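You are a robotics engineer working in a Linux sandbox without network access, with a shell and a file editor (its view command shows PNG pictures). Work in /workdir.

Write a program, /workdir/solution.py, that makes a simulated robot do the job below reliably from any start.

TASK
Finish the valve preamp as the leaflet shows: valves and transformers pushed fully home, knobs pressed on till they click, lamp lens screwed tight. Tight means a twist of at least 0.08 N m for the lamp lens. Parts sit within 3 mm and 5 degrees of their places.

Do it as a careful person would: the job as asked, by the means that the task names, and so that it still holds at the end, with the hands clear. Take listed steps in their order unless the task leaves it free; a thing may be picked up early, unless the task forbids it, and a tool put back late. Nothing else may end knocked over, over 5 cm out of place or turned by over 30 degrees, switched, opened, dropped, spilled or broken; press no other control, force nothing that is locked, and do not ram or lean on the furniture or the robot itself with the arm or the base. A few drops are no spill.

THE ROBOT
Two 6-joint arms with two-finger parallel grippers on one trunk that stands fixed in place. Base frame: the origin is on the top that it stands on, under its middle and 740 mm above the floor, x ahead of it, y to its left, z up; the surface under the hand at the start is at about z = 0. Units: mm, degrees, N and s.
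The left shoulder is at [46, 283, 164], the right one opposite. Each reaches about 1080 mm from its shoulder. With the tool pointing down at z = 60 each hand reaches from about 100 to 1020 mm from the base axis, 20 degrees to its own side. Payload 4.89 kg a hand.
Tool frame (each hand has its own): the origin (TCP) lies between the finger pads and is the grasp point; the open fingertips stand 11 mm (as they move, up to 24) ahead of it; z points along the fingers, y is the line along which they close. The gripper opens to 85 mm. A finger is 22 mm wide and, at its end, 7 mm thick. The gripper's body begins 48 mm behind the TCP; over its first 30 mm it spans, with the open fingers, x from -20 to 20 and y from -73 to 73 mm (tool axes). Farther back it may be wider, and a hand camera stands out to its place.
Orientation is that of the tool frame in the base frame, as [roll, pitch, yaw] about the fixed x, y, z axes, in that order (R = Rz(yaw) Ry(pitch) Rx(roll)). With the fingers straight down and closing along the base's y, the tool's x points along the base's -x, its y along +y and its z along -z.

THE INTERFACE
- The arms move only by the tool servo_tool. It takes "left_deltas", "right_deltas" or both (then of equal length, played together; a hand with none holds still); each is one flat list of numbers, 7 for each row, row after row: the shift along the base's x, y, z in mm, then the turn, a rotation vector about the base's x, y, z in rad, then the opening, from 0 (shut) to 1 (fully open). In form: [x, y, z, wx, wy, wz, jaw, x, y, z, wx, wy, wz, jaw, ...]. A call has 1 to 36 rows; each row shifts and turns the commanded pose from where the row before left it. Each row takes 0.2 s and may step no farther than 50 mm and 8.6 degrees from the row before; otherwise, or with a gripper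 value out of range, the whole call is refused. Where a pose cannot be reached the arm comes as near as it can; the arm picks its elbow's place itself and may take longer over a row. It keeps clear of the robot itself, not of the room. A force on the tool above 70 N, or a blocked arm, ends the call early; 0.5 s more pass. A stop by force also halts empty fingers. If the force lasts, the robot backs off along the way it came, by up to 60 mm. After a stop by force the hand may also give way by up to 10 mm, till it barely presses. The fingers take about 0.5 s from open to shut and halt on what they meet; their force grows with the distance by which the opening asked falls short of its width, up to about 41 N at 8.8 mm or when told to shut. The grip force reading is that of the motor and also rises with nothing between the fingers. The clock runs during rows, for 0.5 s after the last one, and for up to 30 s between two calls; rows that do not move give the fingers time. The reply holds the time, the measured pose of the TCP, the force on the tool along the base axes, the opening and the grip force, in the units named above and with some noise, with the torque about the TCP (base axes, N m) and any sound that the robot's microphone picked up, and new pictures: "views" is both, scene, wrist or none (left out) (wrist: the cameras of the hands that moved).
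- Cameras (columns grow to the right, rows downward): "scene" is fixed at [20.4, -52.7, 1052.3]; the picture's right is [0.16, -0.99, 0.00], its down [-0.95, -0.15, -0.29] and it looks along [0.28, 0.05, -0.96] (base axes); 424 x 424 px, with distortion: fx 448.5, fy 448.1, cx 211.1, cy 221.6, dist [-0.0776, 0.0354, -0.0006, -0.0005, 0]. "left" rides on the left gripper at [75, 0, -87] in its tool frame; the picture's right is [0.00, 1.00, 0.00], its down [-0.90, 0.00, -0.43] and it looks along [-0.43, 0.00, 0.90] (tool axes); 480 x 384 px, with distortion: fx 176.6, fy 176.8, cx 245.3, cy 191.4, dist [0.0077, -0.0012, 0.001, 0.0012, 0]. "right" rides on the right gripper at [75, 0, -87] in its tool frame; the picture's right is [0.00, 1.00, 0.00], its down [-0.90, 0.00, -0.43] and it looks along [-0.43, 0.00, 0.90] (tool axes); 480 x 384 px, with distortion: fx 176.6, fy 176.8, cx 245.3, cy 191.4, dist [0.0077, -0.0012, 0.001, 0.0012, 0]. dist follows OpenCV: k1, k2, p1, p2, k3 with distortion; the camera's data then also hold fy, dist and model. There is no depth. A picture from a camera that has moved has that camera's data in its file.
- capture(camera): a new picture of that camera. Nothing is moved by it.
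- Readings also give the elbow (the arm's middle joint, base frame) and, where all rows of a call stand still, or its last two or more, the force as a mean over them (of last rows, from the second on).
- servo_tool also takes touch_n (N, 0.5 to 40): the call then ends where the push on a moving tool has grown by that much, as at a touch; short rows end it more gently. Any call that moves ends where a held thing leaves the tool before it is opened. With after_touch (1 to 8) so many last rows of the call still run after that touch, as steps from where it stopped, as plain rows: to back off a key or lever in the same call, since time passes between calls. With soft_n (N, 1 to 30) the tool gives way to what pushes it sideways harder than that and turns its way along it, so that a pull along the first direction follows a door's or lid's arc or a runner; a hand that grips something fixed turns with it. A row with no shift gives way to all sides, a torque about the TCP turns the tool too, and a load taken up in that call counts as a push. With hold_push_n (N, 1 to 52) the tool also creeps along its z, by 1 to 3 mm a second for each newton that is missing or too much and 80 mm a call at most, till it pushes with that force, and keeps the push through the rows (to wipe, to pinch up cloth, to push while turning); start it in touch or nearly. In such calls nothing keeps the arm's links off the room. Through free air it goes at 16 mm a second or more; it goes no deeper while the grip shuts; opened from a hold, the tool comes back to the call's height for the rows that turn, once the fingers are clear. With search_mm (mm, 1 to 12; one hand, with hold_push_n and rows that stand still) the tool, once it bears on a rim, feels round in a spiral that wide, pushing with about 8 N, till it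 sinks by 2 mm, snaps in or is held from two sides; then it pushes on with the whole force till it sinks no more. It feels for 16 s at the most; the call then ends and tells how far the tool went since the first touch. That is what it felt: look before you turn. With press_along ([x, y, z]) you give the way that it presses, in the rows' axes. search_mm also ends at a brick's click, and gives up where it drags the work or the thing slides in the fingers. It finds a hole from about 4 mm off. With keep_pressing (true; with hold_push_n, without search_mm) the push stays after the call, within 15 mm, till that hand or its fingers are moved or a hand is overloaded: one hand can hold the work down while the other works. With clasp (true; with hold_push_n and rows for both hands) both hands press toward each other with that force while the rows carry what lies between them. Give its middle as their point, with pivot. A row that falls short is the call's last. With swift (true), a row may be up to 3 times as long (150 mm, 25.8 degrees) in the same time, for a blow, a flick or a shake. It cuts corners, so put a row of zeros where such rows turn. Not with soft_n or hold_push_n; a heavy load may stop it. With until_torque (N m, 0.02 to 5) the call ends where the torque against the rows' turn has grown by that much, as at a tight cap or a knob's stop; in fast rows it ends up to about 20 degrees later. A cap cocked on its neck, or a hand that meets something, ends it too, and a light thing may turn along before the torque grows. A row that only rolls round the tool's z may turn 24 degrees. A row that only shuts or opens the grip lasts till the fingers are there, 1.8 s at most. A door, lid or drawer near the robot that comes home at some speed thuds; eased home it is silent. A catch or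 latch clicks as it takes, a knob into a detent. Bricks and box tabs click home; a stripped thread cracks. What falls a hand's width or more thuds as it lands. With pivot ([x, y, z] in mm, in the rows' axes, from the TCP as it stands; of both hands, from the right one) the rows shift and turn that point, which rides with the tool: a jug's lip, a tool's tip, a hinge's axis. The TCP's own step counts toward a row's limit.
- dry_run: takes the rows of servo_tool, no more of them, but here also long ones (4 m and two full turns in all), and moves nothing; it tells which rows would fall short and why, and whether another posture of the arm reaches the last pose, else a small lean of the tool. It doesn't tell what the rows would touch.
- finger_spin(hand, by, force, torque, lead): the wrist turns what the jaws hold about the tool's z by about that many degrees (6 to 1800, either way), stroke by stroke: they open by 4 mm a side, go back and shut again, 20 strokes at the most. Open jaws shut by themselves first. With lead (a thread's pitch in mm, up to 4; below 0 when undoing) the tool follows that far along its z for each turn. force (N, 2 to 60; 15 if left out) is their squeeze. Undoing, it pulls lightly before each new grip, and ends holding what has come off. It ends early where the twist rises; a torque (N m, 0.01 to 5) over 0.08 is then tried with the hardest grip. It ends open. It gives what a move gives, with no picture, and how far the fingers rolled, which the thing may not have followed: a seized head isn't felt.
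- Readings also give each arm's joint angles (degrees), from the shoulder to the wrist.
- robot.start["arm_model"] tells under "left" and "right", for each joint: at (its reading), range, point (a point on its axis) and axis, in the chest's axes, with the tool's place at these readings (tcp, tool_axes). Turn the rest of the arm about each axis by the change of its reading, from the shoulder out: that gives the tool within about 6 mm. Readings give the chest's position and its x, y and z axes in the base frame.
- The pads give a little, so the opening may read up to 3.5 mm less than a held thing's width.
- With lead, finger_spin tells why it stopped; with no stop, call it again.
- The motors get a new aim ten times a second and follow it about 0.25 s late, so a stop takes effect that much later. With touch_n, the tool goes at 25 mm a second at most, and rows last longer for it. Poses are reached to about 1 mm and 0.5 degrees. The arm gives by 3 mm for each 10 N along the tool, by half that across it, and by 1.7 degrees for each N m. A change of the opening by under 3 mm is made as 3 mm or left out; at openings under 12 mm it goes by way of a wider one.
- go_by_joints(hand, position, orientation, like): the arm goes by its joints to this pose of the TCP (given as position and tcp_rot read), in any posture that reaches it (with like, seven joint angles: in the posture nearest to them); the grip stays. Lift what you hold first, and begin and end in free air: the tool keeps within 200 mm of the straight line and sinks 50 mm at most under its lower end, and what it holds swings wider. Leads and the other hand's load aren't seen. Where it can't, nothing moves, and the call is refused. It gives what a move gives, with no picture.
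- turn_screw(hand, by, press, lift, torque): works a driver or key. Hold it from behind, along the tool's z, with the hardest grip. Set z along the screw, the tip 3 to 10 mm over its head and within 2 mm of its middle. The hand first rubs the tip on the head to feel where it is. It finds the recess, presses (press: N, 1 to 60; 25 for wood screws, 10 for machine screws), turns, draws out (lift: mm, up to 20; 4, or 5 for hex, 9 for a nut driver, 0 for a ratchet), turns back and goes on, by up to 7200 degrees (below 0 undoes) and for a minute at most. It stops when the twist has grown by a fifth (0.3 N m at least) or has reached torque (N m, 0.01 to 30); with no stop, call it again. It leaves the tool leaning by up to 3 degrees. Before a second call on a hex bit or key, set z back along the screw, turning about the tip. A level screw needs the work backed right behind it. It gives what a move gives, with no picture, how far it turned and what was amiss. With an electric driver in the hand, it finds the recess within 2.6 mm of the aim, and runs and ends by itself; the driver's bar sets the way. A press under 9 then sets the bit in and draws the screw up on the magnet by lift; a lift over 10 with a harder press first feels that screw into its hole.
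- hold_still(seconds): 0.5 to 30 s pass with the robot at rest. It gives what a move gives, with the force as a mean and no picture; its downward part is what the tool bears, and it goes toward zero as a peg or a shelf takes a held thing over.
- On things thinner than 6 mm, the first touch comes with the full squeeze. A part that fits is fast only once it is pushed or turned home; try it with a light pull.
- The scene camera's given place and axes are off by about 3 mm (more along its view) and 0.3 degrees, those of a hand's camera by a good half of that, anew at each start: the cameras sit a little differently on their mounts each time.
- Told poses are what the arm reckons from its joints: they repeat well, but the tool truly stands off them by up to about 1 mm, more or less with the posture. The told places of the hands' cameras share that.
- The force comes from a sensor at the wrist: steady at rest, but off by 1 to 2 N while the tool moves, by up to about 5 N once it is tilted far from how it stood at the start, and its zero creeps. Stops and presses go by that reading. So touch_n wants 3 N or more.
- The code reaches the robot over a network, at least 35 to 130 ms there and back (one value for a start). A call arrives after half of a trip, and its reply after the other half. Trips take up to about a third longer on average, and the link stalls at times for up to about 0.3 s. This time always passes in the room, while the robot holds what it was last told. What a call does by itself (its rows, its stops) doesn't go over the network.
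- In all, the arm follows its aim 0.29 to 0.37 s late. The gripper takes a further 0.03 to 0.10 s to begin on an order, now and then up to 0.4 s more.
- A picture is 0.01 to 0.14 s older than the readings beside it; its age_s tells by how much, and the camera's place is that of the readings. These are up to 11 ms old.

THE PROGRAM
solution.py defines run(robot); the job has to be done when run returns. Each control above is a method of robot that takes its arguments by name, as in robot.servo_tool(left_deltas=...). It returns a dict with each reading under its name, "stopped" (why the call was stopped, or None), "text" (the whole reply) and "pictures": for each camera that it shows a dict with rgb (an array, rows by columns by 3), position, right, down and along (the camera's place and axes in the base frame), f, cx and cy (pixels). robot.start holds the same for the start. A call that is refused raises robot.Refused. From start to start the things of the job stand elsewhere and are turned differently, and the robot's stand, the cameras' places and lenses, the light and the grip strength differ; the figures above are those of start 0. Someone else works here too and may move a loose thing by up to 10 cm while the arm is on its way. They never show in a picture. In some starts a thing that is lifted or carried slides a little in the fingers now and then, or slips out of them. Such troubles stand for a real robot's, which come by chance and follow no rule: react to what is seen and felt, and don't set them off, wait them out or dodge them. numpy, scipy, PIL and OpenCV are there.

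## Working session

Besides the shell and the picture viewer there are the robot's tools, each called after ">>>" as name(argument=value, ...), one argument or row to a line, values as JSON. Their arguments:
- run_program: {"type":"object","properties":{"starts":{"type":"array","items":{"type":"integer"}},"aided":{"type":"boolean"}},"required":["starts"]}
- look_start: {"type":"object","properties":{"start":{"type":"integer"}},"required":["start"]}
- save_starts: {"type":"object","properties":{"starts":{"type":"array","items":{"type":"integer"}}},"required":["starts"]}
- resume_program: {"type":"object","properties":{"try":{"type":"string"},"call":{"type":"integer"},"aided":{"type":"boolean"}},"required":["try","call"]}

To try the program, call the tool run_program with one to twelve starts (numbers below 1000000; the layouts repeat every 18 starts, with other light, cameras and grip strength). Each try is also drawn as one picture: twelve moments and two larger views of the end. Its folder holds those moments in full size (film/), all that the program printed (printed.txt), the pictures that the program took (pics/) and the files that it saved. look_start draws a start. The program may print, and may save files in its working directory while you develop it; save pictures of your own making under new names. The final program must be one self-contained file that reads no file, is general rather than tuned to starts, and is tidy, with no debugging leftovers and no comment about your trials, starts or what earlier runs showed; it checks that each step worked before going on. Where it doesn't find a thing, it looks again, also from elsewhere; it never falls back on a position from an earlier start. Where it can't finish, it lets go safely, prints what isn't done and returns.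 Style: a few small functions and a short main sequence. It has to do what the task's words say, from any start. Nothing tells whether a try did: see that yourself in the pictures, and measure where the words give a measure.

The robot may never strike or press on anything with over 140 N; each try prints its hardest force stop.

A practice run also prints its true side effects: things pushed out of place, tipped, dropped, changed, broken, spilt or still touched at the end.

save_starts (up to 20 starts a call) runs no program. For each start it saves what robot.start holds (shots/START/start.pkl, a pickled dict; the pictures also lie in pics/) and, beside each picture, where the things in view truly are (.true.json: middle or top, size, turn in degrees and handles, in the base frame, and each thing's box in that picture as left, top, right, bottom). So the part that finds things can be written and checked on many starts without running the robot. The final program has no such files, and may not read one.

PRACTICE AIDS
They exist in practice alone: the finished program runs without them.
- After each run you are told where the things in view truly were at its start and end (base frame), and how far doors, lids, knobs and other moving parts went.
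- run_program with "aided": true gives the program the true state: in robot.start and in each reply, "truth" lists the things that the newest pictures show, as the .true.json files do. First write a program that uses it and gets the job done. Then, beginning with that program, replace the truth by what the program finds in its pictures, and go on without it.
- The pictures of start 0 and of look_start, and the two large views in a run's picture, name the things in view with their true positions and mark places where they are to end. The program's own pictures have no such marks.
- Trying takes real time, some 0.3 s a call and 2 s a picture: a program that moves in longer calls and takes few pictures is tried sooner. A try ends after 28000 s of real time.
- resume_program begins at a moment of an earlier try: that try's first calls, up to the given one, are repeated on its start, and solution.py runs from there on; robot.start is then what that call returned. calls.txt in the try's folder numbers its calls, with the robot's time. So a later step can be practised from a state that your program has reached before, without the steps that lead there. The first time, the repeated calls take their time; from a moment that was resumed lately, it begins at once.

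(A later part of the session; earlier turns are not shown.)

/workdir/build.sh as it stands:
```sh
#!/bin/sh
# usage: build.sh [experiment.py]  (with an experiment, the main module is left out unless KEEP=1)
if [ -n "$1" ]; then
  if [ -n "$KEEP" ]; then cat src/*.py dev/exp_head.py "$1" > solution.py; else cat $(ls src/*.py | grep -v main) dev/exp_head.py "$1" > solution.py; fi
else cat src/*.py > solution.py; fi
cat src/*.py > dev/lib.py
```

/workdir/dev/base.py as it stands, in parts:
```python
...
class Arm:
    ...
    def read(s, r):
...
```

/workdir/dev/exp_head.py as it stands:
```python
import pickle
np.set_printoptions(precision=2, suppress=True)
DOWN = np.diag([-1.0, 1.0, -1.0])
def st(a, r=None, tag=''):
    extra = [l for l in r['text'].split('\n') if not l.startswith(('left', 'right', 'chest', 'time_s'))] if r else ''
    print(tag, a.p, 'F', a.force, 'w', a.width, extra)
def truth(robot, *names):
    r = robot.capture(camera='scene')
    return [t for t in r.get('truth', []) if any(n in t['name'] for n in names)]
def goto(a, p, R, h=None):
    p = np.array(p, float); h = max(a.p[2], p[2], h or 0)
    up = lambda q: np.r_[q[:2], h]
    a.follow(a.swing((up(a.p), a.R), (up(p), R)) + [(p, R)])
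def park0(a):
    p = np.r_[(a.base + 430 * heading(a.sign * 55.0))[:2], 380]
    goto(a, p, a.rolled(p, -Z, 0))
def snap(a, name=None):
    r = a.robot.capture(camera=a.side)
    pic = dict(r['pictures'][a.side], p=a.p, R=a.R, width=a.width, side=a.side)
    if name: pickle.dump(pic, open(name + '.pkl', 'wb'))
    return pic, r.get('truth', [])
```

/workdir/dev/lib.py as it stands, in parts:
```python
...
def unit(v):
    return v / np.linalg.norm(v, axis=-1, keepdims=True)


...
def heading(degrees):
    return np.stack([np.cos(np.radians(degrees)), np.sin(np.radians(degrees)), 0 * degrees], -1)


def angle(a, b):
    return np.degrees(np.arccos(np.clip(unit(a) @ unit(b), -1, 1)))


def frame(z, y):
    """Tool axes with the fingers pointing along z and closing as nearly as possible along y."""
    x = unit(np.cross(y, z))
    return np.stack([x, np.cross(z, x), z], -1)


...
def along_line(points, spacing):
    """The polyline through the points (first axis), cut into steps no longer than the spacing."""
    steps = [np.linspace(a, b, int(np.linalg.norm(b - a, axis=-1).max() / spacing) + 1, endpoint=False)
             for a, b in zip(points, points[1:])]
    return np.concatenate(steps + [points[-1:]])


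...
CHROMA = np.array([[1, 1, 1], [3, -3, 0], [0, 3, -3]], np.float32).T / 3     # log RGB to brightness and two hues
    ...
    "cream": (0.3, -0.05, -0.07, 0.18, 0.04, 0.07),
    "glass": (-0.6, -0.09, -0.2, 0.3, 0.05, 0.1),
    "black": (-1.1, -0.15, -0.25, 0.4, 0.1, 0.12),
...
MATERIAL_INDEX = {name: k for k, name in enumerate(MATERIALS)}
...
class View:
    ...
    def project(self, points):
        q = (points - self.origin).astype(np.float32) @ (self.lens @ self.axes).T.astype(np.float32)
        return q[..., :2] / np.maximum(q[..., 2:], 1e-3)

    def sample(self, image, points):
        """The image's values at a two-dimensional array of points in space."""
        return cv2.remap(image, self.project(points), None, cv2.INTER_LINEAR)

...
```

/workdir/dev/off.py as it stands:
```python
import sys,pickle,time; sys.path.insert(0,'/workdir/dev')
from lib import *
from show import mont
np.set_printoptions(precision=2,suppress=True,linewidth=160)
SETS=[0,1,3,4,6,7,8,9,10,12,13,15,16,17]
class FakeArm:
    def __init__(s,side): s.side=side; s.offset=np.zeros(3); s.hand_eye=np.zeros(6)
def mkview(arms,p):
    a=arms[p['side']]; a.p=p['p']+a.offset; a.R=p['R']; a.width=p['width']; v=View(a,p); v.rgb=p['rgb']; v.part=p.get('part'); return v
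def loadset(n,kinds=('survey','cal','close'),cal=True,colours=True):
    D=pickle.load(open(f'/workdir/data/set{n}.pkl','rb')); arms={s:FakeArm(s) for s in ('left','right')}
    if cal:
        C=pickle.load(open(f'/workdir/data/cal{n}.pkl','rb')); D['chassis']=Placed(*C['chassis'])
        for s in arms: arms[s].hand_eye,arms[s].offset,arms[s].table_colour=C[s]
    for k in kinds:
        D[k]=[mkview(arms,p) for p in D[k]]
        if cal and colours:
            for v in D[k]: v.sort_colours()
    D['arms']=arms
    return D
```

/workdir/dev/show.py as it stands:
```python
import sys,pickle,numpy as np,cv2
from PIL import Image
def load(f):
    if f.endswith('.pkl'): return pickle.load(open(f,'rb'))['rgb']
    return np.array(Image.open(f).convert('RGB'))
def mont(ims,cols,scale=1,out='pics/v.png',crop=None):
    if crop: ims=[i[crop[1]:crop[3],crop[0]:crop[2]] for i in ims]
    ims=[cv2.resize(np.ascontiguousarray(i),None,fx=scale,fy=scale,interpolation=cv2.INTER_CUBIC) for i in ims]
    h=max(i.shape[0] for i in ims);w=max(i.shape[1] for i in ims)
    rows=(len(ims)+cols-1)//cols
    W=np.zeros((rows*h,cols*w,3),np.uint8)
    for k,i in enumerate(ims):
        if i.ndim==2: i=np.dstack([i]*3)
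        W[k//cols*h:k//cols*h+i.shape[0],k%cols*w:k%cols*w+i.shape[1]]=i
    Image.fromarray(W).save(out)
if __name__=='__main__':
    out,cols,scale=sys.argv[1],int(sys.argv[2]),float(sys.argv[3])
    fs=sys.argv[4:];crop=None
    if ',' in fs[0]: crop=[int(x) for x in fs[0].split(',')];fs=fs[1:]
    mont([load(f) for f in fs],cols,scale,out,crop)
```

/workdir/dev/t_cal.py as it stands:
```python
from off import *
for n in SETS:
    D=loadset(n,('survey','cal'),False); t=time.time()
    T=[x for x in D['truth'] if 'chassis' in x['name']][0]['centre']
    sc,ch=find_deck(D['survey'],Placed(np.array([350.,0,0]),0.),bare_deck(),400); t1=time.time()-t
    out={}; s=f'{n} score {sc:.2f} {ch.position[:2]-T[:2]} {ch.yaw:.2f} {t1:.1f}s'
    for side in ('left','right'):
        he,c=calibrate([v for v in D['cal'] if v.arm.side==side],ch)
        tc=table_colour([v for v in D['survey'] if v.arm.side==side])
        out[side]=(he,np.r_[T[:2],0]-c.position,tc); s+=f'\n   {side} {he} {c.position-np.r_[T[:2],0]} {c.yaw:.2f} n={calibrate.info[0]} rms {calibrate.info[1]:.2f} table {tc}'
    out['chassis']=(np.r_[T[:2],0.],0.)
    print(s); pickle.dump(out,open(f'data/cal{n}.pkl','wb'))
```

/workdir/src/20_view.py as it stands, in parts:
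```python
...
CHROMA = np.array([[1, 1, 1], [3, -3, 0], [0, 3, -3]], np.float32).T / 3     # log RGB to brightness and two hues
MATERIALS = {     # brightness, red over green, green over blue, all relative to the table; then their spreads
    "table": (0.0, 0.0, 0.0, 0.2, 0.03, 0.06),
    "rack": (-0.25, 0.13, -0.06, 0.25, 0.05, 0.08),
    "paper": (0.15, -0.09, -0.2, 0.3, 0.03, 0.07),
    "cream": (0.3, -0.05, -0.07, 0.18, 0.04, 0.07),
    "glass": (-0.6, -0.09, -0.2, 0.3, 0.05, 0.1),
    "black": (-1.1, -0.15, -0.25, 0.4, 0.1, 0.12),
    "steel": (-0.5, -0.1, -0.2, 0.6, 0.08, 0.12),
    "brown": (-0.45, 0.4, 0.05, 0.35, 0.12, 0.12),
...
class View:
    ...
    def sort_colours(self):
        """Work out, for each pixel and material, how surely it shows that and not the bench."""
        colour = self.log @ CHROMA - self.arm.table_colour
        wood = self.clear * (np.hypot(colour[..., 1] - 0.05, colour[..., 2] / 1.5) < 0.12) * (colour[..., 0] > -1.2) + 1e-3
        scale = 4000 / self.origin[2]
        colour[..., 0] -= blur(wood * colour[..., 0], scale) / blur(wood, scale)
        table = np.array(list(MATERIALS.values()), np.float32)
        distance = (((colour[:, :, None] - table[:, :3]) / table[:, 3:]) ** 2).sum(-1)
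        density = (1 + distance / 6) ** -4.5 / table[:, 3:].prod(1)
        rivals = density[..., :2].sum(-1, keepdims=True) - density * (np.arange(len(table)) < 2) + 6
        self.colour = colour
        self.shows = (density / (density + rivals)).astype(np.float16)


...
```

View /workdir/pics/v.png

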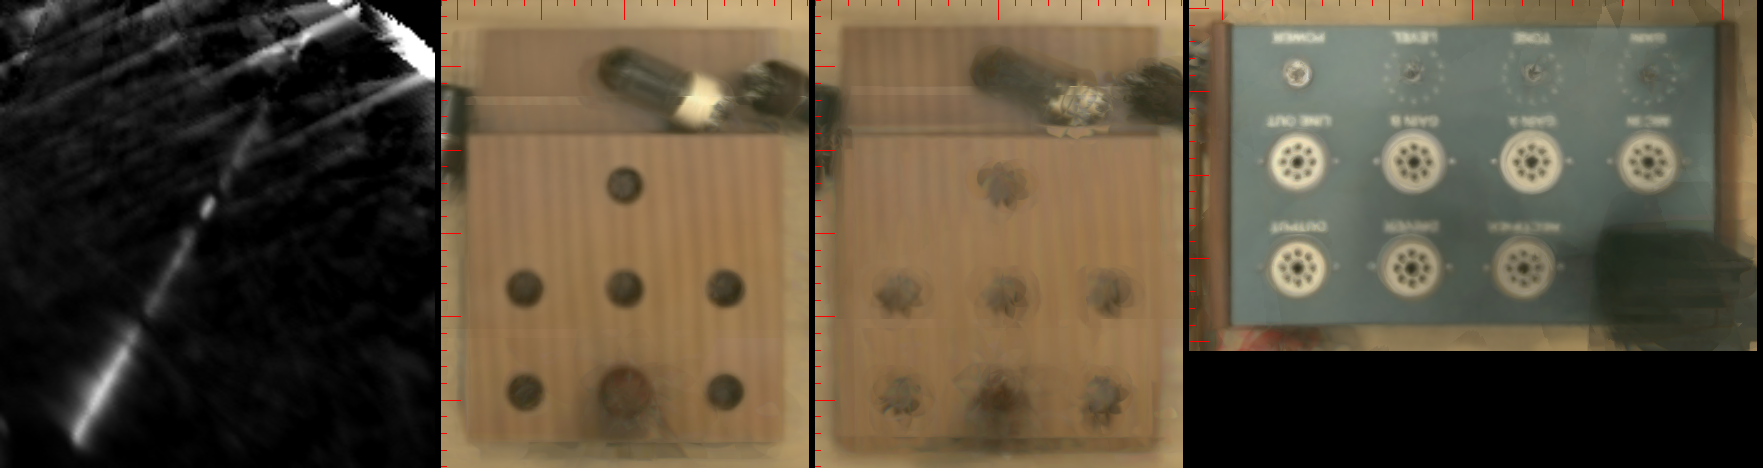

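```bash
cd /workdir
cat > src/40_shapes.py <<'E'
# ---------------------------------------------------------------- shapes and how they are found

@dataclass
class Shape:
    """Points on a thing's surface, with their normals, areas, materials and, on edges, the edges' directions."""
    points: np.ndarray
    normals: np.ndarray
    areas: np.ndarray
    materials: np.ndarray
    edges: np.ndarray
    curved: np.ndarray

    @staticmethod
    def of(samples):
        return Shape(*[np.array(column) for column in zip(*samples)])


def lathe(profile, spacing):
    """The shape that a profile of (height, radius, material up to there) makes round its axis."""
    samples = []
    middle = profile[-1][0] / 2
    steps = np.diff([point[:2] for point in profile], axis=0)
    sharp = [True] + [angle(a, b) > 35 or p[2] != q[2] for a, b, p, q in zip(steps, steps[1:], profile[1:], profile[2:])] + [True]
    for k, (rise, flare) in enumerate(steps):
        length, material = np.hypot(rise, flare), profile[k + 1][2]
        count = int(length / spacing) + 1
        rings = [((n + 0.5) / count, False) for n in range(count)]
        rings += [(end, True) for end in (0, 1) if sharp[k + end] and material != "pins" and spacing < 5]
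        for t, is_edge in rings:
            height, radius = profile[k][0] + t * rise, profile[k][1] + t * flare
            around = int(2 * np.pi * radius / spacing) + 1
            for out in heading((np.arange(around) + t * count / 2) * 360 / around) if radius > 1 else ():
                samples.append((radius * out + (height - middle) * Z, (rise * out - flare * Z) / length,
                                0 if is_edge else length / count * 2 * np.pi * radius / around, MATERIAL_INDEX[material],
                                np.cross(Z, out) * is_edge, not is_edge and rise > 0 and material != "pins"))
    return Shape.of(samples)


def panels(faces, lines, spacing):
    """The shape made of flat faces (corner, two sides, material) with edges along the given lines."""
    samples = []
    for corner, first, second, material in faces:
        normal = np.cross(first, second)
        shares = [(np.arange(n) + 0.5) / n for n in (int(np.linalg.norm(side) / spacing) + 1 for side in (first, second))]
        area = np.linalg.norm(normal) / len(shares[0]) / len(shares[1])
        samples += [(corner + a * first + b * second, unit(normal), area, MATERIAL_INDEX[material], 0 * Z, False)
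                    for a, b in itertools.product(*shares)]
    for line in lines:
        line = along_line(np.array(line, float), spacing / 2)
        samples += [((p + q) / 2, Z, 0, 0, unit(q - p), False) for p, q in zip(line, line[1:])]
    return Shape.of(samples)


def colour_match(shape, positions, axes, views):
    """For each pose, how well every material of the shape shows where it should (0 to 1)."""
    on = shape.areas > 0
    materials = shape.materials[on]
    members = (materials[:, None] == np.unique(materials)) * shape.areas[on, None]
    points = (positions[:, None] + shape.points[on] @ axes.transpose(0, 2, 1)).astype(np.float32)
    agreed, seen = np.zeros((2, len(positions), members.shape[1]))
    for view in views:
        steepness = view.steepness(positions) if len(views) > 6 else np.ones(len(positions))
        near = np.flatnonzero(steepness > 0.75)
        u, v = np.clip(view.project(points[near]) + 0.5, 0, np.subtract(view.clear.shape[::-1], 1)).astype(int).T
        toward = np.einsum("pi,pij->pj", unit(view.origin - positions[near]), axes[near])
        weights = np.maximum(toward @ shape.normals[on].T, 0) * view.clear[v.T, u.T] * steepness[near, None] ** 6
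        agreed[near] += weights * view.shows[v.T, u.T, materials] @ members
        seen[near] += weights @ members
    shares = np.sqrt(seen) + 1e-9
    return np.exp((shares * np.log(0.03 + agreed / (seen + 0.02 * members.sum(0)))).sum(1) / shares.sum(1))


def outline(shape, position, axes, view):
    """Pairs of points, in the shape's frame, just either side of the edges that this view shows."""
    sight = (view.origin - position) @ axes - shape.points
    facing = (unit(sight) * shape.normals).sum(1)
    rim = shape.curved & (np.abs(facing) < 0.11)
    shown = rim | (shape.edges.any(1) & (facing > 0.1))
    across = np.where(rim[:, None], shape.normals, np.cross(shape.edges, sight))[shown]
    across = unit(across) * 1.2 * np.linalg.norm(sight[shown], axis=1, keepdims=True) / view.lens[0, 0]
    pairs = np.stack([shape.points[shown] + across, shape.points[shown] - across])
    return pairs[:, view.sample(view.clear, position + pairs @ axes.T).min(0) > 0.99] if shown.any() else pairs


def edge_match(outlines, positions, axes, views):
    """For each pose, how strongly the pictures change across its edges (0 to 1)."""
    strengths = [np.zeros((len(positions), 20))]
    for pairs, view in zip(outlines, views):
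        if pairs.size:
            outer, inner = (view.sample(view.log, positions[:, None] + side @ axes.transpose(0, 2, 1)) for side in pairs)
            change = np.linalg.norm((outer - inner) @ CHROMA * (1, 2, 1.5), axis=-1)
            strengths.append(change / (change + 0.3))
    return np.concatenate(strengths, 1).mean(1)


def nearest(views, point, count=5):
    """The views that show this point best."""
    def merit(view):
        return view.sample(view.clear, point[None, None])[0, 0] * view.steepness(point) ** 2 / np.linalg.norm(view.origin - point)
    return sorted((view for view in views if merit(view) > 0), key=merit, reverse=True)[:count]


def refine(shape, position, axes, views, spread, rounds=12):
    """Fit a pose to the views; the spread holds the likely errors along and about the pose's own axes."""
    random = np.random.default_rng(0)
    root = np.diag(np.array(spread, float))
    for k in range(rounds):
        steps = random.standard_normal((120, 6)) @ root
        steps[0] = 0
        positions = position + steps[:, :3] @ axes.T
        turned = axes @ Rotation.from_rotvec(np.radians(steps[:, 3:])).as_matrix()
        colours = colour_match(shape, positions, turned, views)
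        edges = edge_match([outline(shape, position, axes, view) for view in views], positions, turned, views)
        best = np.argsort(-(edges + colours * (0.5 if k < rounds / 2 else 0.2)))[:15]
        mean = steps[best].mean(0)
        position, axes = position + axes @ mean[:3], axes @ Rotation.from_rotvec(np.radians(mean[3:])).as_matrix()
        root = np.linalg.qr(np.vstack([0.45 * root, 0.22 * (steps[best] - mean), 0.4 * mean]), "r")
    return position, axes, colours[best[0]], edges[best[0]]


def search(shape, positions, axes, views, count, apart):
    """The few poses, well apart from each other, at which the shape's colours match best."""
    scores = np.concatenate([colour_match(shape, positions[k:k + 4000], axes[k:k + 4000], views)
                             for k in range(0, len(positions), 4000)] + [np.zeros(0)])
    found = []
    while len(found) < count and scores.max(initial=0) > 0.12:
        k = scores.argmax()
        found.append((positions[k], axes[k]))
        scores[(np.linalg.norm(positions - positions[k], axis=1) < apart) & (axes[:, :, 2] @ axes[k, :, 2] > 0.3)] = 0
    return found


@dataclass(eq=False)
class Kind:
    """A kind of part: its profile from the foot up, and how it sits when it is home."""
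    name: str
    profile: list
    pins: float = 14.0

    def __post_init__(self):
        self.heights, self.radii = np.array([point[:2] for point in self.profile], float).T
        self.length, self.radius = self.heights[-1], self.radii.max()
        self.rough, self.fine = lathe(self.profile, min(9, self.length / 4)), lathe(self.profile, min(3, self.length / 10))


PINS = [(0, 0, None), (0, 4, "pins"), (3, 9.5, "pins"), (14, 9.5, "pins")]
TALL = Kind("tall glass valve", PINS + [(14, 16, "brown"), (32, 16, "brown"), (32, 14.5, "brown"), (45, 16.5, "glass"),
                                         (62, 20.7, "glass"), (72, 21.3, "glass"), (82, 18.5, "glass"), (91, 14, "glass"),
                                         (101, 13, "glass"), (109, 9, "glass"), (112, 0, "glass")])
SHORT = Kind("short glass valve", PINS + [(14, 16, "cream"), (32, 16, "cream"), (32, 14.3, "cream"), (72, 14.3, "glass"),
                                           (80, 10.5, "glass"), (84, 0, "glass")])
METAL = Kind("metal valve", PINS + [(14, 16, "black"), (32, 16, "black"), (35.5, 15.5, "steel"), (35.5, 13.3, "steel"),
                                     (64, 13.3, "black"), (66, 11.5, "black"), (66, 0, "black")])
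RED, BLUE = (Kind(f"{colour} transformer", PINS + [(14, 16, "black"), (20, 16, "black"), (20, 17, colour), (31, 17, colour),
                                                   (34.5, 17.4, "steel"), (length - 1.5, 17, colour), (length, 15.5, colour),
                                                   (length, 0, colour)]) for colour, length in (("red", 58), ("blue", 68)))
KNOB = Kind("knob", [(0, 0, None), (0, 13.3, "cream"), (2.5, 13.3, "cream"), (2.5, 10.5, "cream"), (20, 10.5, "ribs"),
                     (20, 0, "cream")], pins=0)
LENS = Kind("lamp lens", [(0, 0, None), (0, 10.7, "steel"), (7, 10.7, "steel"), (7, 9, "steel"), (13, 9, "orange"),
                          (18, 6, "orange"), (20, 0, "orange")], pins=0)


E
python3 - <<'E'
s=open('/workdir/src/20_view.py').read()
s=s.replace('''    "glass":''','''    "ribs": (-0.3, -0.03, 0.0, 0.35, 0.05, 0.1),
    "pins": (-0.8, -0.1, -0.15, 0.5, 0.1, 0.15),
    "glass":''')
open('/workdir/src/20_view.py','w').write(s)
E
./build.sh
cat > dev/t_fit.py <<'E'
from off import *
def kind_of(t):
    n=t['name']
    return dict(tall=TALL,short=SHORT,metal=METAL,control=KNOB,lamp=LENS).get(n.split()[0]) or (n.startswith('transformer') and (RED if t['size'][2]<60 else BLUE)) or None
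def draw(v,shape,pos,ax,half=55,scale=2.2):
    uv=v.project(pos); im=cv2.getRectSubPix(np.clip(np.exp(v.log)-10,0,255).astype(np.uint8),(2*half+1,2*half+1),(float(uv[0]),float(uv[1])))
    im=cv2.resize(im,None,fx=scale,fy=scale,interpolation=cv2.INTER_CUBIC); im=np.clip(255*(im/max(60,np.percentile(im,99.5)))**.7,0,255).astype(np.uint8)
    for p in v.project(pos+outline(shape,pos,ax,v).mean(0)@ax.T):
        q=np.round((p-uv+half+.5)*scale-.5).astype(int)
        if 0<=q.min() and q.max()<len(im): im[q[1],q[0]]=(0,255,0)
    return im
if __name__=='__main__':
  out={};ims=[]
  for n in SETS:
    D=loadset(n,('close',)); seen=[]
    for t in D['truth']:
        k=kind_of(t); vs=[v for v in D['close'] if v.part==t['centre']]
        if not k or len(vs)<2: continue
        c=np.array(t['centre']); t0=time.time()
        if t['tilt']>45:
            A=np.array([frame(heading(h*1.0)*np.sin(np.radians(t['tilt']))+Z*np.cos(np.radians(t['tilt'])),Z) for h in range(0,360,5)])
            ax=A[colour_match(k.fine,np.tile(c,(len(A),1)),A,vs).argmax()]
        else: ax=np.eye(3)
        p,ax,cs,es=refine(k.fine,c+np.random.randn(3)*1.5,ax,vs,(3,3,3,6,6,0))
        out.setdefault(n,[]).append((k.name,t['centre'],t['tilt'],p,ax,cs,es))
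        if n==7 or n==3: ims.append(draw(vs[0],k.fine,p,ax))
  pickle.dump(out,open('data/poses.pkl','wb')); mont(ims,8,0.95); print('t',time.time()-t0)
  for name in sorted({r[0] for n in out for r in out[n]}):
    rows=[r for n in out for r in out[n] if r[0]==name]
    e=np.array([[*(r[3]-r[1]),(r[3]-r[1])@r[4][:,2],angle(r[4][:,2],Z)-r[2],r[5],r[6]] for r in rows])
    print(name,len(e),'med',np.median(e,0),'sd',e.std(0)[:5],'min',e.min(0)[5:],'bad',(np.abs(e[:,:3]).max(1)>2.5).sum())
E
python3 dev/t_fit.py
```

```text
t 0.6492278575897217
blue transformer 14 med [ 0.17 -0.09  0.11  0.34  1.63  0.55  0.56] sd [0.46 0.67 0.48 0.58 1.25] min [0.44 0.51] bad 0
knob 40 med [-0.06  0.   -0.13 -0.13  1.03  0.49  0.37] sd [0.42 0.42 0.6  0.53 2.36] min [0.39 0.29] bad 1
lamp lens 14 med [-0.05  0.28  3.66  3.62  5.12  0.33  0.57] sd [0.45 0.43 0.72 0.7  4.87] min [0.26 0.53] bad 14
metal valve 27 med [ 0.2   0.02 -2.7  -3.16  1.75  0.52  0.42] sd [3.98 3.56 2.32 3.63 6.86] min [0.44 0.34] bad 18
red transformer 14 med [-0.12  0.04  0.26  0.41  2.95  0.31  0.58] sd [0.44 0.48 0.43 0.4  1.54] min [0.25 0.5 ] bad 0
short glass valve 28 med [ 0.1   0.14 -0.31 -0.07  0.65  0.55  0.41] sd [0.55 0.57 1.03 0.68 1.63] min [0.19 0.34] bad 2
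tall glass valve 14 med [ 0.29 -0.02  0.43  0.75  1.94  0.28  0.41] sd [1.17 1.16 2.09 1.93 2.92] min [0.14 0.36] bad 3
```

View /workdir/pics/v.png

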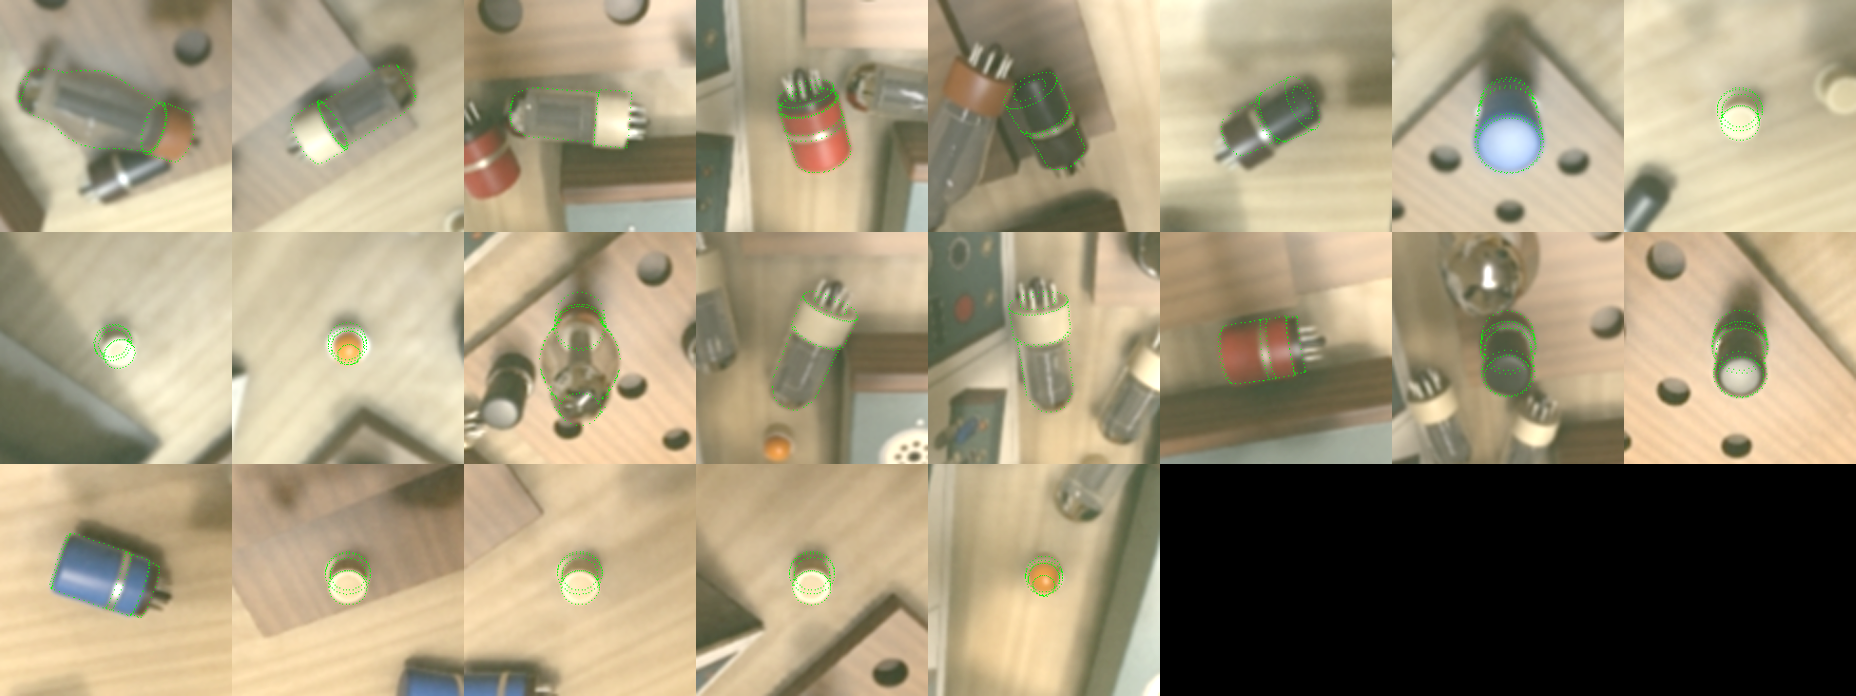

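```bash
cd /workdir && ls runs/006_start0/*.pkl | xargs -n1 basename | tr '\n' ' '; cat > dev/t.py <<'E'
from off import *
from t_fit import kind_of
import glob
ims=[]
for n in (0,4,7,13,15):
    D=loadset(n,('close','cal'),True,False)
    for t in D['truth']:
        if kind_of(t) in (LENS,) or (kind_of(t) is KNOB and n==4 and t['centre'][0]==203):
            c=np.array(t['centre']); vs=[v for v in D['close']+D['cal'] if v.sample(v.clear,c[None,None])[0,0]>0 and v.steepness(c)<0.78]
            v=min(vs,key=lambda v:np.linalg.norm(v.origin-c))
            d=unit(v.origin-c); e=unit(np.cross(Z,d)); u=np.cross(d,e)
            a,b=np.meshgrid(np.arange(18,-18,-.12),np.arange(-18,18,.12),indexing='ij')
            im=np.clip(np.exp(v.sample(v.log,c+a[...,None]*u+b[...,None]*e))-10,0,255).astype(np.uint8)
            for z in (0,5,10,15,20): cv2.circle(im,(150,int(150-(z-10)*u[2]/.12)),2,(0,255,0),-1)
            ims.append(im); print(n,round(float(v.steepness(c)),2),np.linalg.norm(v.origin-c))
from show import load
for f in sorted(glob.glob('runs/006_start0/l*.pkl'))[:4]+sorted(glob.glob('runs/006_start0/k*.pkl'))[:2]: ims.append(cv2.resize(load(f)[185:285,195:295],None,fx=3,fy=3,interpolation=cv2.INTER_CUBIC))
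mont(ims,6,1)
E
python3 dev/t.py
```

```text
k0.pkl k1.pkl k2.pkl k3.pkl l0.pkl l1.pkl l2.pkl l3.pkl l4.pkl 0 0.73 259.4965098960886
4 0.76 254.6350008598909
4 0.78 254.92989687668833
7 0.76 259.031736836029
13 0.69 284.0241700525357
15 0.77 255.42066718174627
```

View /workdir/pics/v.png

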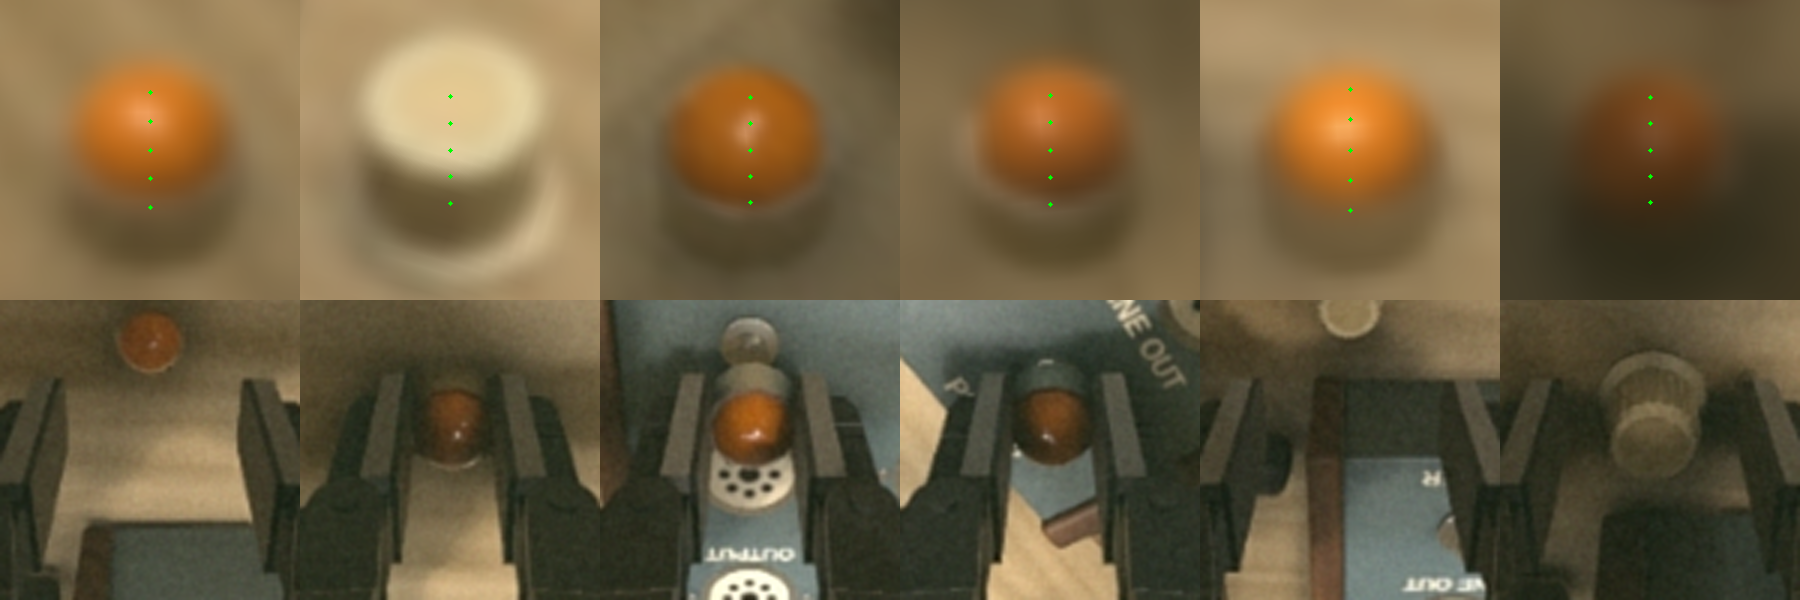

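```bash
cd /workdir && python3 - <<'E'
s=open('src/40_shapes.py').read()
s=s.replace('''(14, 16, "black"), (32, 16, "black"), (35.5''','''(14, 16, "bakelite"), (32, 16, "bakelite"), (35.5''')
a=s.index('LENS = Kind'); 
s=s[:a]+'''LENS = Kind("lamp lens", [(0, 0, None), (0, 10.7, "steel"), (11, 10.7, "steel"), (11, 9.4, "steel"), (14.5, 8.7, "orange"),
                          (17.5, 6.5, "orange"), (19.3, 3.6, "orange"), (20, 0, "orange")], pins=0)


'''
open('src/40_shapes.py','w').write(s)
s=open('src/20_view.py').read()
s=s.replace('''    "steel":''','''    "bakelite": (-1.1, 0.0, -0.25, 0.4, 0.08, 0.1),
    "steel":''')
open('src/20_view.py','w').write(s)
s=open('dev/t_fit.py').read()
s=s.replace("        p,ax,cs,es=refine(k.fine,c+np.random.randn(3)*1.5,ax,vs,(3,3,3,6,6,0))\n","""        opts=[ax]+([frame(ax[:,2]*(-1,-1,1),Z)] if t['tilt']>45 and k is METAL else [])
        p,ax,cs,es=max((refine(k.fine,c+np.random.randn(3)*1.5,a,vs,(3,3,3,6,6,0)) for a in opts),key=lambda r:r[3]+.2*r[2])
""")
open('dev/t_fit.py','w').write(s)
E
./build.sh; python3 dev/t_fit.py
cat > dev/t_mat.py <<'E'
from off import *
P=pickle.load(open('data/poses.pkl','rb')); K={k.name:k for k in (TALL,SHORT,METAL,RED,BLUE,KNOB,LENS)}
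acc={m:[] for m in MATERIALS}; names=list(MATERIALS)
for n in SETS:
    D=loadset(n,('close','survey')); V=D['close']+D['survey']
    for name,c,tilt,p,ax,cs,es in P[n]:
        if np.abs(p-c).max()>2.2: continue
        sh=K[name].fine
        for v in nearest(D['close'],p,3)+nearest(D['survey'],p,3):
            f=(unit((v.origin-p)@ax-sh.points)*sh.normals).sum(1); w=(f>0.3)&(sh.areas>0)&(np.random.rand(len(f))<f)
            pts=(p+sh.points[w]@ax.T)[None]; col=v.sample(v.colour,pts)[0]; ok=v.sample(v.clear,pts)[0]>.99
            for m in np.unique(sh.materials[w]): acc[names[m]].append(col[ok&(sh.materials[w]==m)])
    T={t['name']:np.array(t['centre']) for t in D['truth'] if t['name']!='leaflet' or t['centre'][1]>-200}
    rg=np.random.default_rng(0)
    regions={'rack':T['valve rack']+rg.uniform((-120,-90,9),(120,90,10),(1,300,3)),'table':rg.uniform((90,-200,0),(200,200,0),(1,300,3))}
    z=rg.uniform(5,200,300); regions['paper']=np.stack([T['leaflet'][0]-96+z*.573,T['leaflet'][1]+rg.uniform(-200,200,300),z],-1)[None]
    for m,pts in regions.items():
        for v in V[::2]:
            ok=(v.sample(v.clear,pts)[0]>.99)&(v.steepness(pts[0])>.7); acc[m].append(v.sample(v.colour,pts)[0][ok])
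for m in names:
    a=np.concatenate(acc[m]); q=np.percentile(a,[16,50,84],axis=0)
    print(f'    "{m}": ({q[1,0]:.2f}, {q[1,1]:.2f}, {q[1,2]:.2f}, '+', '.join(f'{x:.3f}' for x in (q[2]-q[0])/2)+'),', len(a), np.percentile(a[:,0],[5,95]))
E
python3 dev/t_mat.py
```

```text
t 0.6482658386230469
blue transformer 14 med [ 0.2  -0.08  0.1   0.36  1.57  0.55  0.56] sd [0.46 0.67 0.47 0.58 1.25] min [0.44 0.51] bad 0
knob 40 med [-0.08  0.01 -0.12 -0.12  1.09  0.49  0.37] sd [0.32 0.4  1.14 1.11 2.27] min [0.39 0.29] bad 1
lamp lens 14 med [-0.07 -0.12  2.29  2.07 14.46  0.33  0.57] sd [0.48 0.52 1.19 1.14 8.16] min [0.26 0.53] bad 4
metal valve 27 med [ 0.07  0.15 -1.9   0.29  1.5   0.45  0.46] sd [0.55 0.66 0.97 0.56 1.82] min [0.39 0.41] bad 7
red transformer 14 med [-0.1   0.02  0.23  0.42  2.91  0.31  0.58] sd [0.44 0.49 0.42 0.39 1.53] min [0.25 0.5 ] bad 0
short glass valve 28 med [ 0.11  0.16 -0.43 -0.1   0.92  0.55  0.42] sd [0.62 0.78 0.97 0.63 2.12] min [0.19 0.34] bad 3
tall glass valve 14 med [0.36 0.1  0.34 0.75 1.8  0.28 0.41] sd [1.18 1.1  2.16 2.   3.09] min [0.14 0.35] bad 6
    "table": (0.02, -0.00, -0.02, 0.060, 0.015, 0.028), 40387 [-0.36  0.11]
    "rack": (0.02, 0.05, -0.01, 0.106, 0.043, 0.074), 58360 [-0.46  0.12]
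    "paper": (0.10, -0.10, -0.17, 0.451, 0.064, 0.030), 19622 [-0.54  0.66]
    "cream": (0.24, -0.05, -0.06, 0.174, 0.026, 0.041), 48723 [-0.14  0.5 ]
    "ribs": (-0.15, -0.03, 0.03, 0.185, 0.021, 0.047), 1290 [-0.48  0.14]
    "pins": (-0.18, -0.07, -0.08, 0.297, 0.038, 0.080), 11383 [-0.73  0.27]
    "glass": (-0.31, -0.08, -0.09, 0.164, 0.043, 0.057), 30873 [-0.64 -0.03]
    "black": (-0.58, -0.14, -0.08, 0.266, 0.087, 0.110), 12710 [-0.89  0.02]
    "bakelite": (-0.55, -0.06, -0.02, 0.300, 0.050, 0.098), 6401 [-0.84  0.17]
    "steel": (-0.04, -0.05, -0.11, 0.333, 0.125, 0.136), 6980 [-0.47  0.64]
    "brown": (-0.27, 0.20, 0.10, 0.194, 0.088, 0.105), 2872 [-0.52  0.18]
    "red": (-0.31, 0.53, -0.04, 0.245, 0.194, 0.089), 10602 [-0.58  0.23]
    "blue": (-0.25, -0.38, -0.59, 0.219, 0.117, 0.114), 12845 [-0.55  0.2 ]
    "orange": (-0.16, 0.29, 0.38, 0.172, 0.101, 0.303), 2685 [-0.4   0.12]
```

```bash
cd /workdir && python3 - <<'E'
s=open('src/20_view.py').read()
s=s.replace("wood = self.clear * (np.hypot(colour[..., 1] - 0.05, colour[..., 2] / 1.5) < 0.12) * (colour[..., 0] > -1.2) + 1e-3",
 "wood = self.clear * (np.hypot(colour[..., 1] - 0.04, colour[..., 2]) < 0.08) * (colour[..., 0] > -1.0) + 1e-3")
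open('src/20_view.py','w').write(s)
E
./build.sh
cat > dev/t_prof.py <<'E'
from off import *
P=pickle.load(open('data/poses.pkl','rb')); K={k.name:k for k in (TALL,SHORT,METAL,RED,BLUE,KNOB,LENS)}
inst={k:[] for k in K}
for n in SETS:
    D=loadset(n,('close',),True,False)
    for name,c,tilt,p,ax,cs,es in P[n]:
        a=ax[:,2]; a=unit(a*(1,1,0))*np.sin(np.radians(tilt))+Z*np.cos(np.radians(tilt))
        if 3<tilt<45: continue
        q=np.array(c,float)
        inst[name].append((q,frame(a,X if tilt<45 else Z),nearest(D['close'],q,4)))
def ringscore(name,h,r,mode):
    tot=[];L=K[name].length
    for p,ax,vs in inst[name]:
        for v in vs:
            o=heading(np.arange(0,360,7.5)); pts=r*o+(h-L/2)*Z; sight=(v.origin-p)@ax-pts
            f=(unit(sight)*o).sum(1)
            if mode=='ring': sel=f>0.3; across=np.cross(np.cross(Z,o),sight)
            else:
                if abs(unit(sight[0])[2])>0.8: continue
                sel=abs(f)<0.07; across=o
            if not sel.any(): continue
            d=unit(across)*1.0*np.linalg.norm(sight,axis=1,keepdims=True)/v.lens[0,0]
            a,b=(v.sample(v.log,(p+(pts+s*d)[sel]@ax.T)[None])[0] for s in (1,-1))
            ch=np.linalg.norm((a-b)@CHROMA*(1,2,1.5),axis=-1); tot.append((ch/(ch+.3)).mean())
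    return np.mean(tot)
def peaks(xs,ys): return [(float(xs[i]),round(float(ys[i]),2)) for i in range(1,len(xs)-1) if ys[i]>=ys[i-1] and ys[i]>ys[i+1] and ys[i]>0.22]
for name,hs in ((TALL.name,(22,36,45,54,62,68,74,80,86,92,98,104,108)),(SHORT.name,(22,40,60,70,75,79)),(METAL.name,(22,33.5,40,60)),(RED.name,(17,25,50)),(KNOB.name,(1,6,12,18)),(LENS.name,(3,9,13,16))):
    rs=np.arange(6,24,.4).round(1); print(name,'radii',[(h,max(peaks(rs,[ringscore(name,h,r,'side') for r in rs]) or [(0,0)],key=lambda t:t[1])) for h in hs])
for name,r,lo,hi in ((TALL.name,16,10,38),(SHORT.name,16,10,38),(METAL.name,15.5,10,42),(METAL.name,12.8,58,70),(RED.name,17,10,62),(BLUE.name,17,10,72),(KNOB.name,13.2,-3,8),(KNOB.name,10.5,-2,24),(LENS.name,10.6,-3,15),(LENS.name,9.4,5,18)):
    hs=np.arange(lo,hi,.5); print(name,r,'rings',peaks(hs,[ringscore(name,h,r,'ring') for h in hs]))
E
python3 dev/t_prof.py
```

```text
tall glass valve radii [(22, (15.6, 0.56)), (36, (15.2, 0.37)), (45, (17.2, 0.35)), (54, (19.2, 0.36)), (62, (20.4, 0.38)), (68, (21.2, 0.37)), (74, (20.4, 0.38)), (80, (6.4, 0.34)), (86, (6.4, 0.32)), (92, (14.4, 0.34)), (98, (14.0, 0.4)), (104, (12.8, 0.48)), (108, (11.2, 0.44))]
short glass valve radii [(22, (15.6, 0.44)), (40, (14.4, 0.34)), (60, (14.4, 0.34)), (70, (13.6, 0.4)), (75, (12.8, 0.45)), (79, (11.2, 0.42))]
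metal valve radii [(22, (15.2, 0.52)), (33.5, (14.4, 0.4)), (40, (12.4, 0.49)), (60, (12.4, 0.56))]
red transformer radii [(17, (15.6, 0.58)), (25, (16.8, 0.67)), (50, (16.8, 0.69))]
knob radii [(1, (10.0, 0.59)), (6, (10.4, 0.57)), (12, (8.8, 0.56)), (18, (10.0, 0.57))]
lamp lens radii [(3, (0, 0)), (9, (0, 0)), (13, (0, 0)), (16, (0, 0))]
tall glass valve 16 rings [(14.5, 0.53), (32.0, 0.51)]
short glass valve 16 rings [(14.5, 0.47), (32.0, 0.54)]
metal valve 15.5 rings [(14.0, 0.46), (32.0, 0.52), (36.5, 0.46)]
metal valve 12.8 rings [(64.5, 0.52)]
red transformer 17 rings [(15.0, 0.45), (19.5, 0.67), (31.5, 0.69), (36.5, 0.69), (57.5, 0.63)]
blue transformer 17 rings [(14.5, 0.44), (19.5, 0.63), (31.5, 0.62), (36.5, 0.63), (67.0, 0.56)]
knob 13.2 rings [(1.0, 0.36)]
knob 10.5 rings [(4.0, 0.45), (19.0, 0.58)]
lamp lens 10.6 rings [(-1.5, 0.38), (8.5, 0.5)]
lamp lens 9.4 rings [(5.5, 0.5), (12.5, 0.69), (13.5, 0.69)]
numpy/_core/fromnumeric.py:3860: RuntimeWarning: Mean of empty slice.
  return _methods._mean(a, axis=axis, dtype=dtype,
numpy/_core/_methods.py:144: RuntimeWarning: invalid value encountered in scalar divide
  ret = ret.dtype.type(ret / rcount)
```

```bash
cd /workdir && python3 - <<'E'
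s=open('src/40_shapes.py').read()
a=s.index('PINS = [')
s=s[:a]+'''def plug(name, base, base_top, body):
    return Kind(name, [(0, 0, None), (0, 4, "pins"), (3, 9.5, "pins"), (14, 9.5, "pins"),
                       (14, 15.8, base), (base_top, 15.8, base)] + body)


def glass(*points):
    return [(height, radius, "glass") for height, radius in points]


def transformer(colour, length):
    return plug(f"{colour} transformer", "black", 19.5,
                [(19.5, 17, colour), (31.5, 17, colour), (36.5, 17.3, "steel"), (length - 1, 17, colour), (length, 0, colour)])


TALL = plug("tall glass valve", "brown", 32, glass((32, 14.6), (54, 19.2), (62, 20.6), (68, 21.2), (74, 20.4),
                                                   (92, 14.4), (103, 13.2), (108, 11), (111, 6), (112, 0)))
SHORT = plug("short glass valve", "cream", 32, glass((32, 14.4), (66, 14.4), (75, 12.9), (79.5, 10.7), (83, 6), (84, 0)))
METAL = plug("metal valve", "bakelite", 32,
             [(32, 14.7, "steel"), (36.5, 14.7, "steel"), (36.5, 12.7, "steel"), (65, 12.7, "black"), (66, 0, "black")])
RED, BLUE = transformer("red", 58), transformer("blue", 68)
KNOB = Kind("knob", [(0, 0, None), (0, 13.3, "cream"), (1.5, 13.3, "cream"), (3.5, 10.8, "cream"), (19.5, 10.4, "ribs"),
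                     (20, 0, "cream")], pins=0)
LENS = Kind("lamp lens", [(0, 0, None), (0, 10.6, "steel"), (11, 10.6, "steel"), (12, 9.4, "steel"), (15, 8.6, "orange"),
                          (17.7, 6.3, "orange"), (19.4, 3.4, "orange"), (20, 0, "orange")], pins=0)


'''
open('src/40_shapes.py','w').write(s)
E
cat > dev/setmat.py <<'E'
import re,sys,subprocess
out=subprocess.run(['python3','dev/t_mat.py'],capture_output=True,text=True).stdout
s=open('src/20_view.py').read()
for m,v in re.findall(r'"(\w+)": \(([^)]*)\)',out):
    v=[float(x) for x in v.split(',')]
    if m=='table': v=[0,0,0,.15,.02,.04]
    else: v[3:]=[max(v[3]*1.15,.2),max(v[4]*1.1,.03),max(v[5]*1.1,.04)]
    s=re.sub(r'    "%s": \([^)]*\),'%m,'    "%s": (%s),'%(m,', '.join(f'{x+0:.2f}'.replace('-0.00','0.00') for x in v)),s)
open('src/20_view.py','w').write(s); print(s[s.index('MATERIALS ='):s.index('MATERIAL_INDEX')])
E
./build.sh; python3 dev/t_fit.py >/dev/null; python3 dev/setmat.py; ./build.sh; python3 dev/t_fit.py
```

```text
MATERIALS = {     # brightness, red over green, green over blue, all relative to the table; then their spreads
    "table": (0.00, 0.00, 0.00, 0.15, 0.02, 0.04),
    "rack": (0.01, 0.05, -0.01, 0.20, 0.05, 0.08),
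    "paper": (0.01, -0.10, -0.17, 0.47, 0.07, 0.04),
    "cream": (0.26, -0.05, -0.06, 0.21, 0.03, 0.04),
    "ribs": (-0.15, -0.03, 0.03, 0.22, 0.03, 0.05),
    "pins": (-0.19, -0.07, -0.09, 0.38, 0.04, 0.09),
    "glass": (-0.33, -0.08, -0.08, 0.23, 0.05, 0.07),
    "black": (-0.62, -0.15, -0.08, 0.34, 0.07, 0.11),
    "bakelite": (-0.54, -0.06, -0.03, 0.40, 0.05, 0.11),
    "steel": (-0.07, -0.06, -0.11, 0.40, 0.13, 0.15),
    "brown": (-0.31, 0.21, 0.11, 0.25, 0.08, 0.11),
    "red": (-0.33, 0.54, -0.04, 0.32, 0.20, 0.10),
    "blue": (-0.28, -0.38, -0.59, 0.26, 0.12, 0.11),
    "orange": (-0.19, 0.29, 0.40, 0.20, 0.11, 0.33),
}

t 0.5773470401763916
blue transformer 14 med [ 0.38 -0.16  0.52 -0.12  0.69  0.78  0.57] sd [0.3  0.51 0.48 0.59 1.08] min [0.66 0.53] bad 0
knob 40 med [-0.04 -0.    0.44  0.43  1.13  0.58  0.38] sd [0.33 0.42 0.48 0.47 1.16] min [0.41 0.3 ] bad 0
lamp lens 14 med [ 0.22 -0.07  1.23  0.97 18.41  0.52  0.58] sd [0.77 0.7  1.11 1.05 8.7 ] min [0.39 0.53] bad 1
metal valve 27 med [ 0.13  0.19 -1.02 -0.07  2.42  0.82  0.46] sd [0.51 0.71 0.59 0.65 2.24] min [0.73 0.42] bad 1
red transformer 14 med [-0.24 -0.17  0.31  0.24  0.09  0.66  0.59] sd [0.44 0.47 0.47 0.46 1.53] min [0.61 0.52] bad 0
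short glass valve 28 med [ 0.14  0.12 -0.47  0.03  0.76  0.77  0.41] sd [0.46 0.53 2.5  2.34 1.39] min [0.3  0.34] bad 2
tall glass valve 14 med [ 0.26 -0.19 -0.1   0.33  0.94  0.5   0.42] sd [1.28 1.02 2.18 2.02 2.27] min [0.31 0.34] bad 4
```

```bash
cd /workdir && cat > dev/t_bad.py <<'E'
from t_fit import *
P=pickle.load(open('data/poses.pkl','rb')); K={k.name:k for k in (TALL,SHORT,METAL,RED,BLUE,KNOB,LENS)}
ims=[]
for n in SETS:
    bad=[r for r in P[n] if np.abs(r[3]-r[1]).max()>2.5 and r[0]!=LENS.name]
    if not bad: continue
    D=loadset(n,('close',),True,False)
    for name,c,tilt,p,ax,cs,es in bad:
        print(n,name,c,tilt,p-c,round(angle(ax[:,2],Z)),round(cs,2),round(es,2))
        ims+=[draw(v,K[name].fine,p,ax,70,1.6) for v in D['close'] if v.part==c][:2]
mont(ims,8,1)
E
python3 dev/t_bad.py
```

```text
0 tall glass valve [465.0, -95.0, 62.0] 0 [ 2.56 -1.82  5.08] 4 0.38 0.44
1 tall glass valve [465.0, 5.0, 62.0] 0 [-0.86 -0.47 -3.38] 2 0.34 0.4
6 tall glass valve [415.0, -145.0, 62.0] 0 [ 2.38 -2.26  4.15] 4 0.37 0.41
6 short glass valve [353.0, -85.0, 48.0] 0 [ 1.8  -0.6   9.04] 5 0.33 0.35
12 short glass valve [403.0, 65.0, 48.0] 0 [0.14 0.56 8.72] 1 0.39 0.34
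17 tall glass valve [465.0, 5.0, 62.0] 0 [3.39 1.85 1.82] 5 0.31 0.34
17 metal valve [608.0, -62.0, 16.0] 95 [ 0.17  1.47 -2.62] 94 0.8 0.48
```

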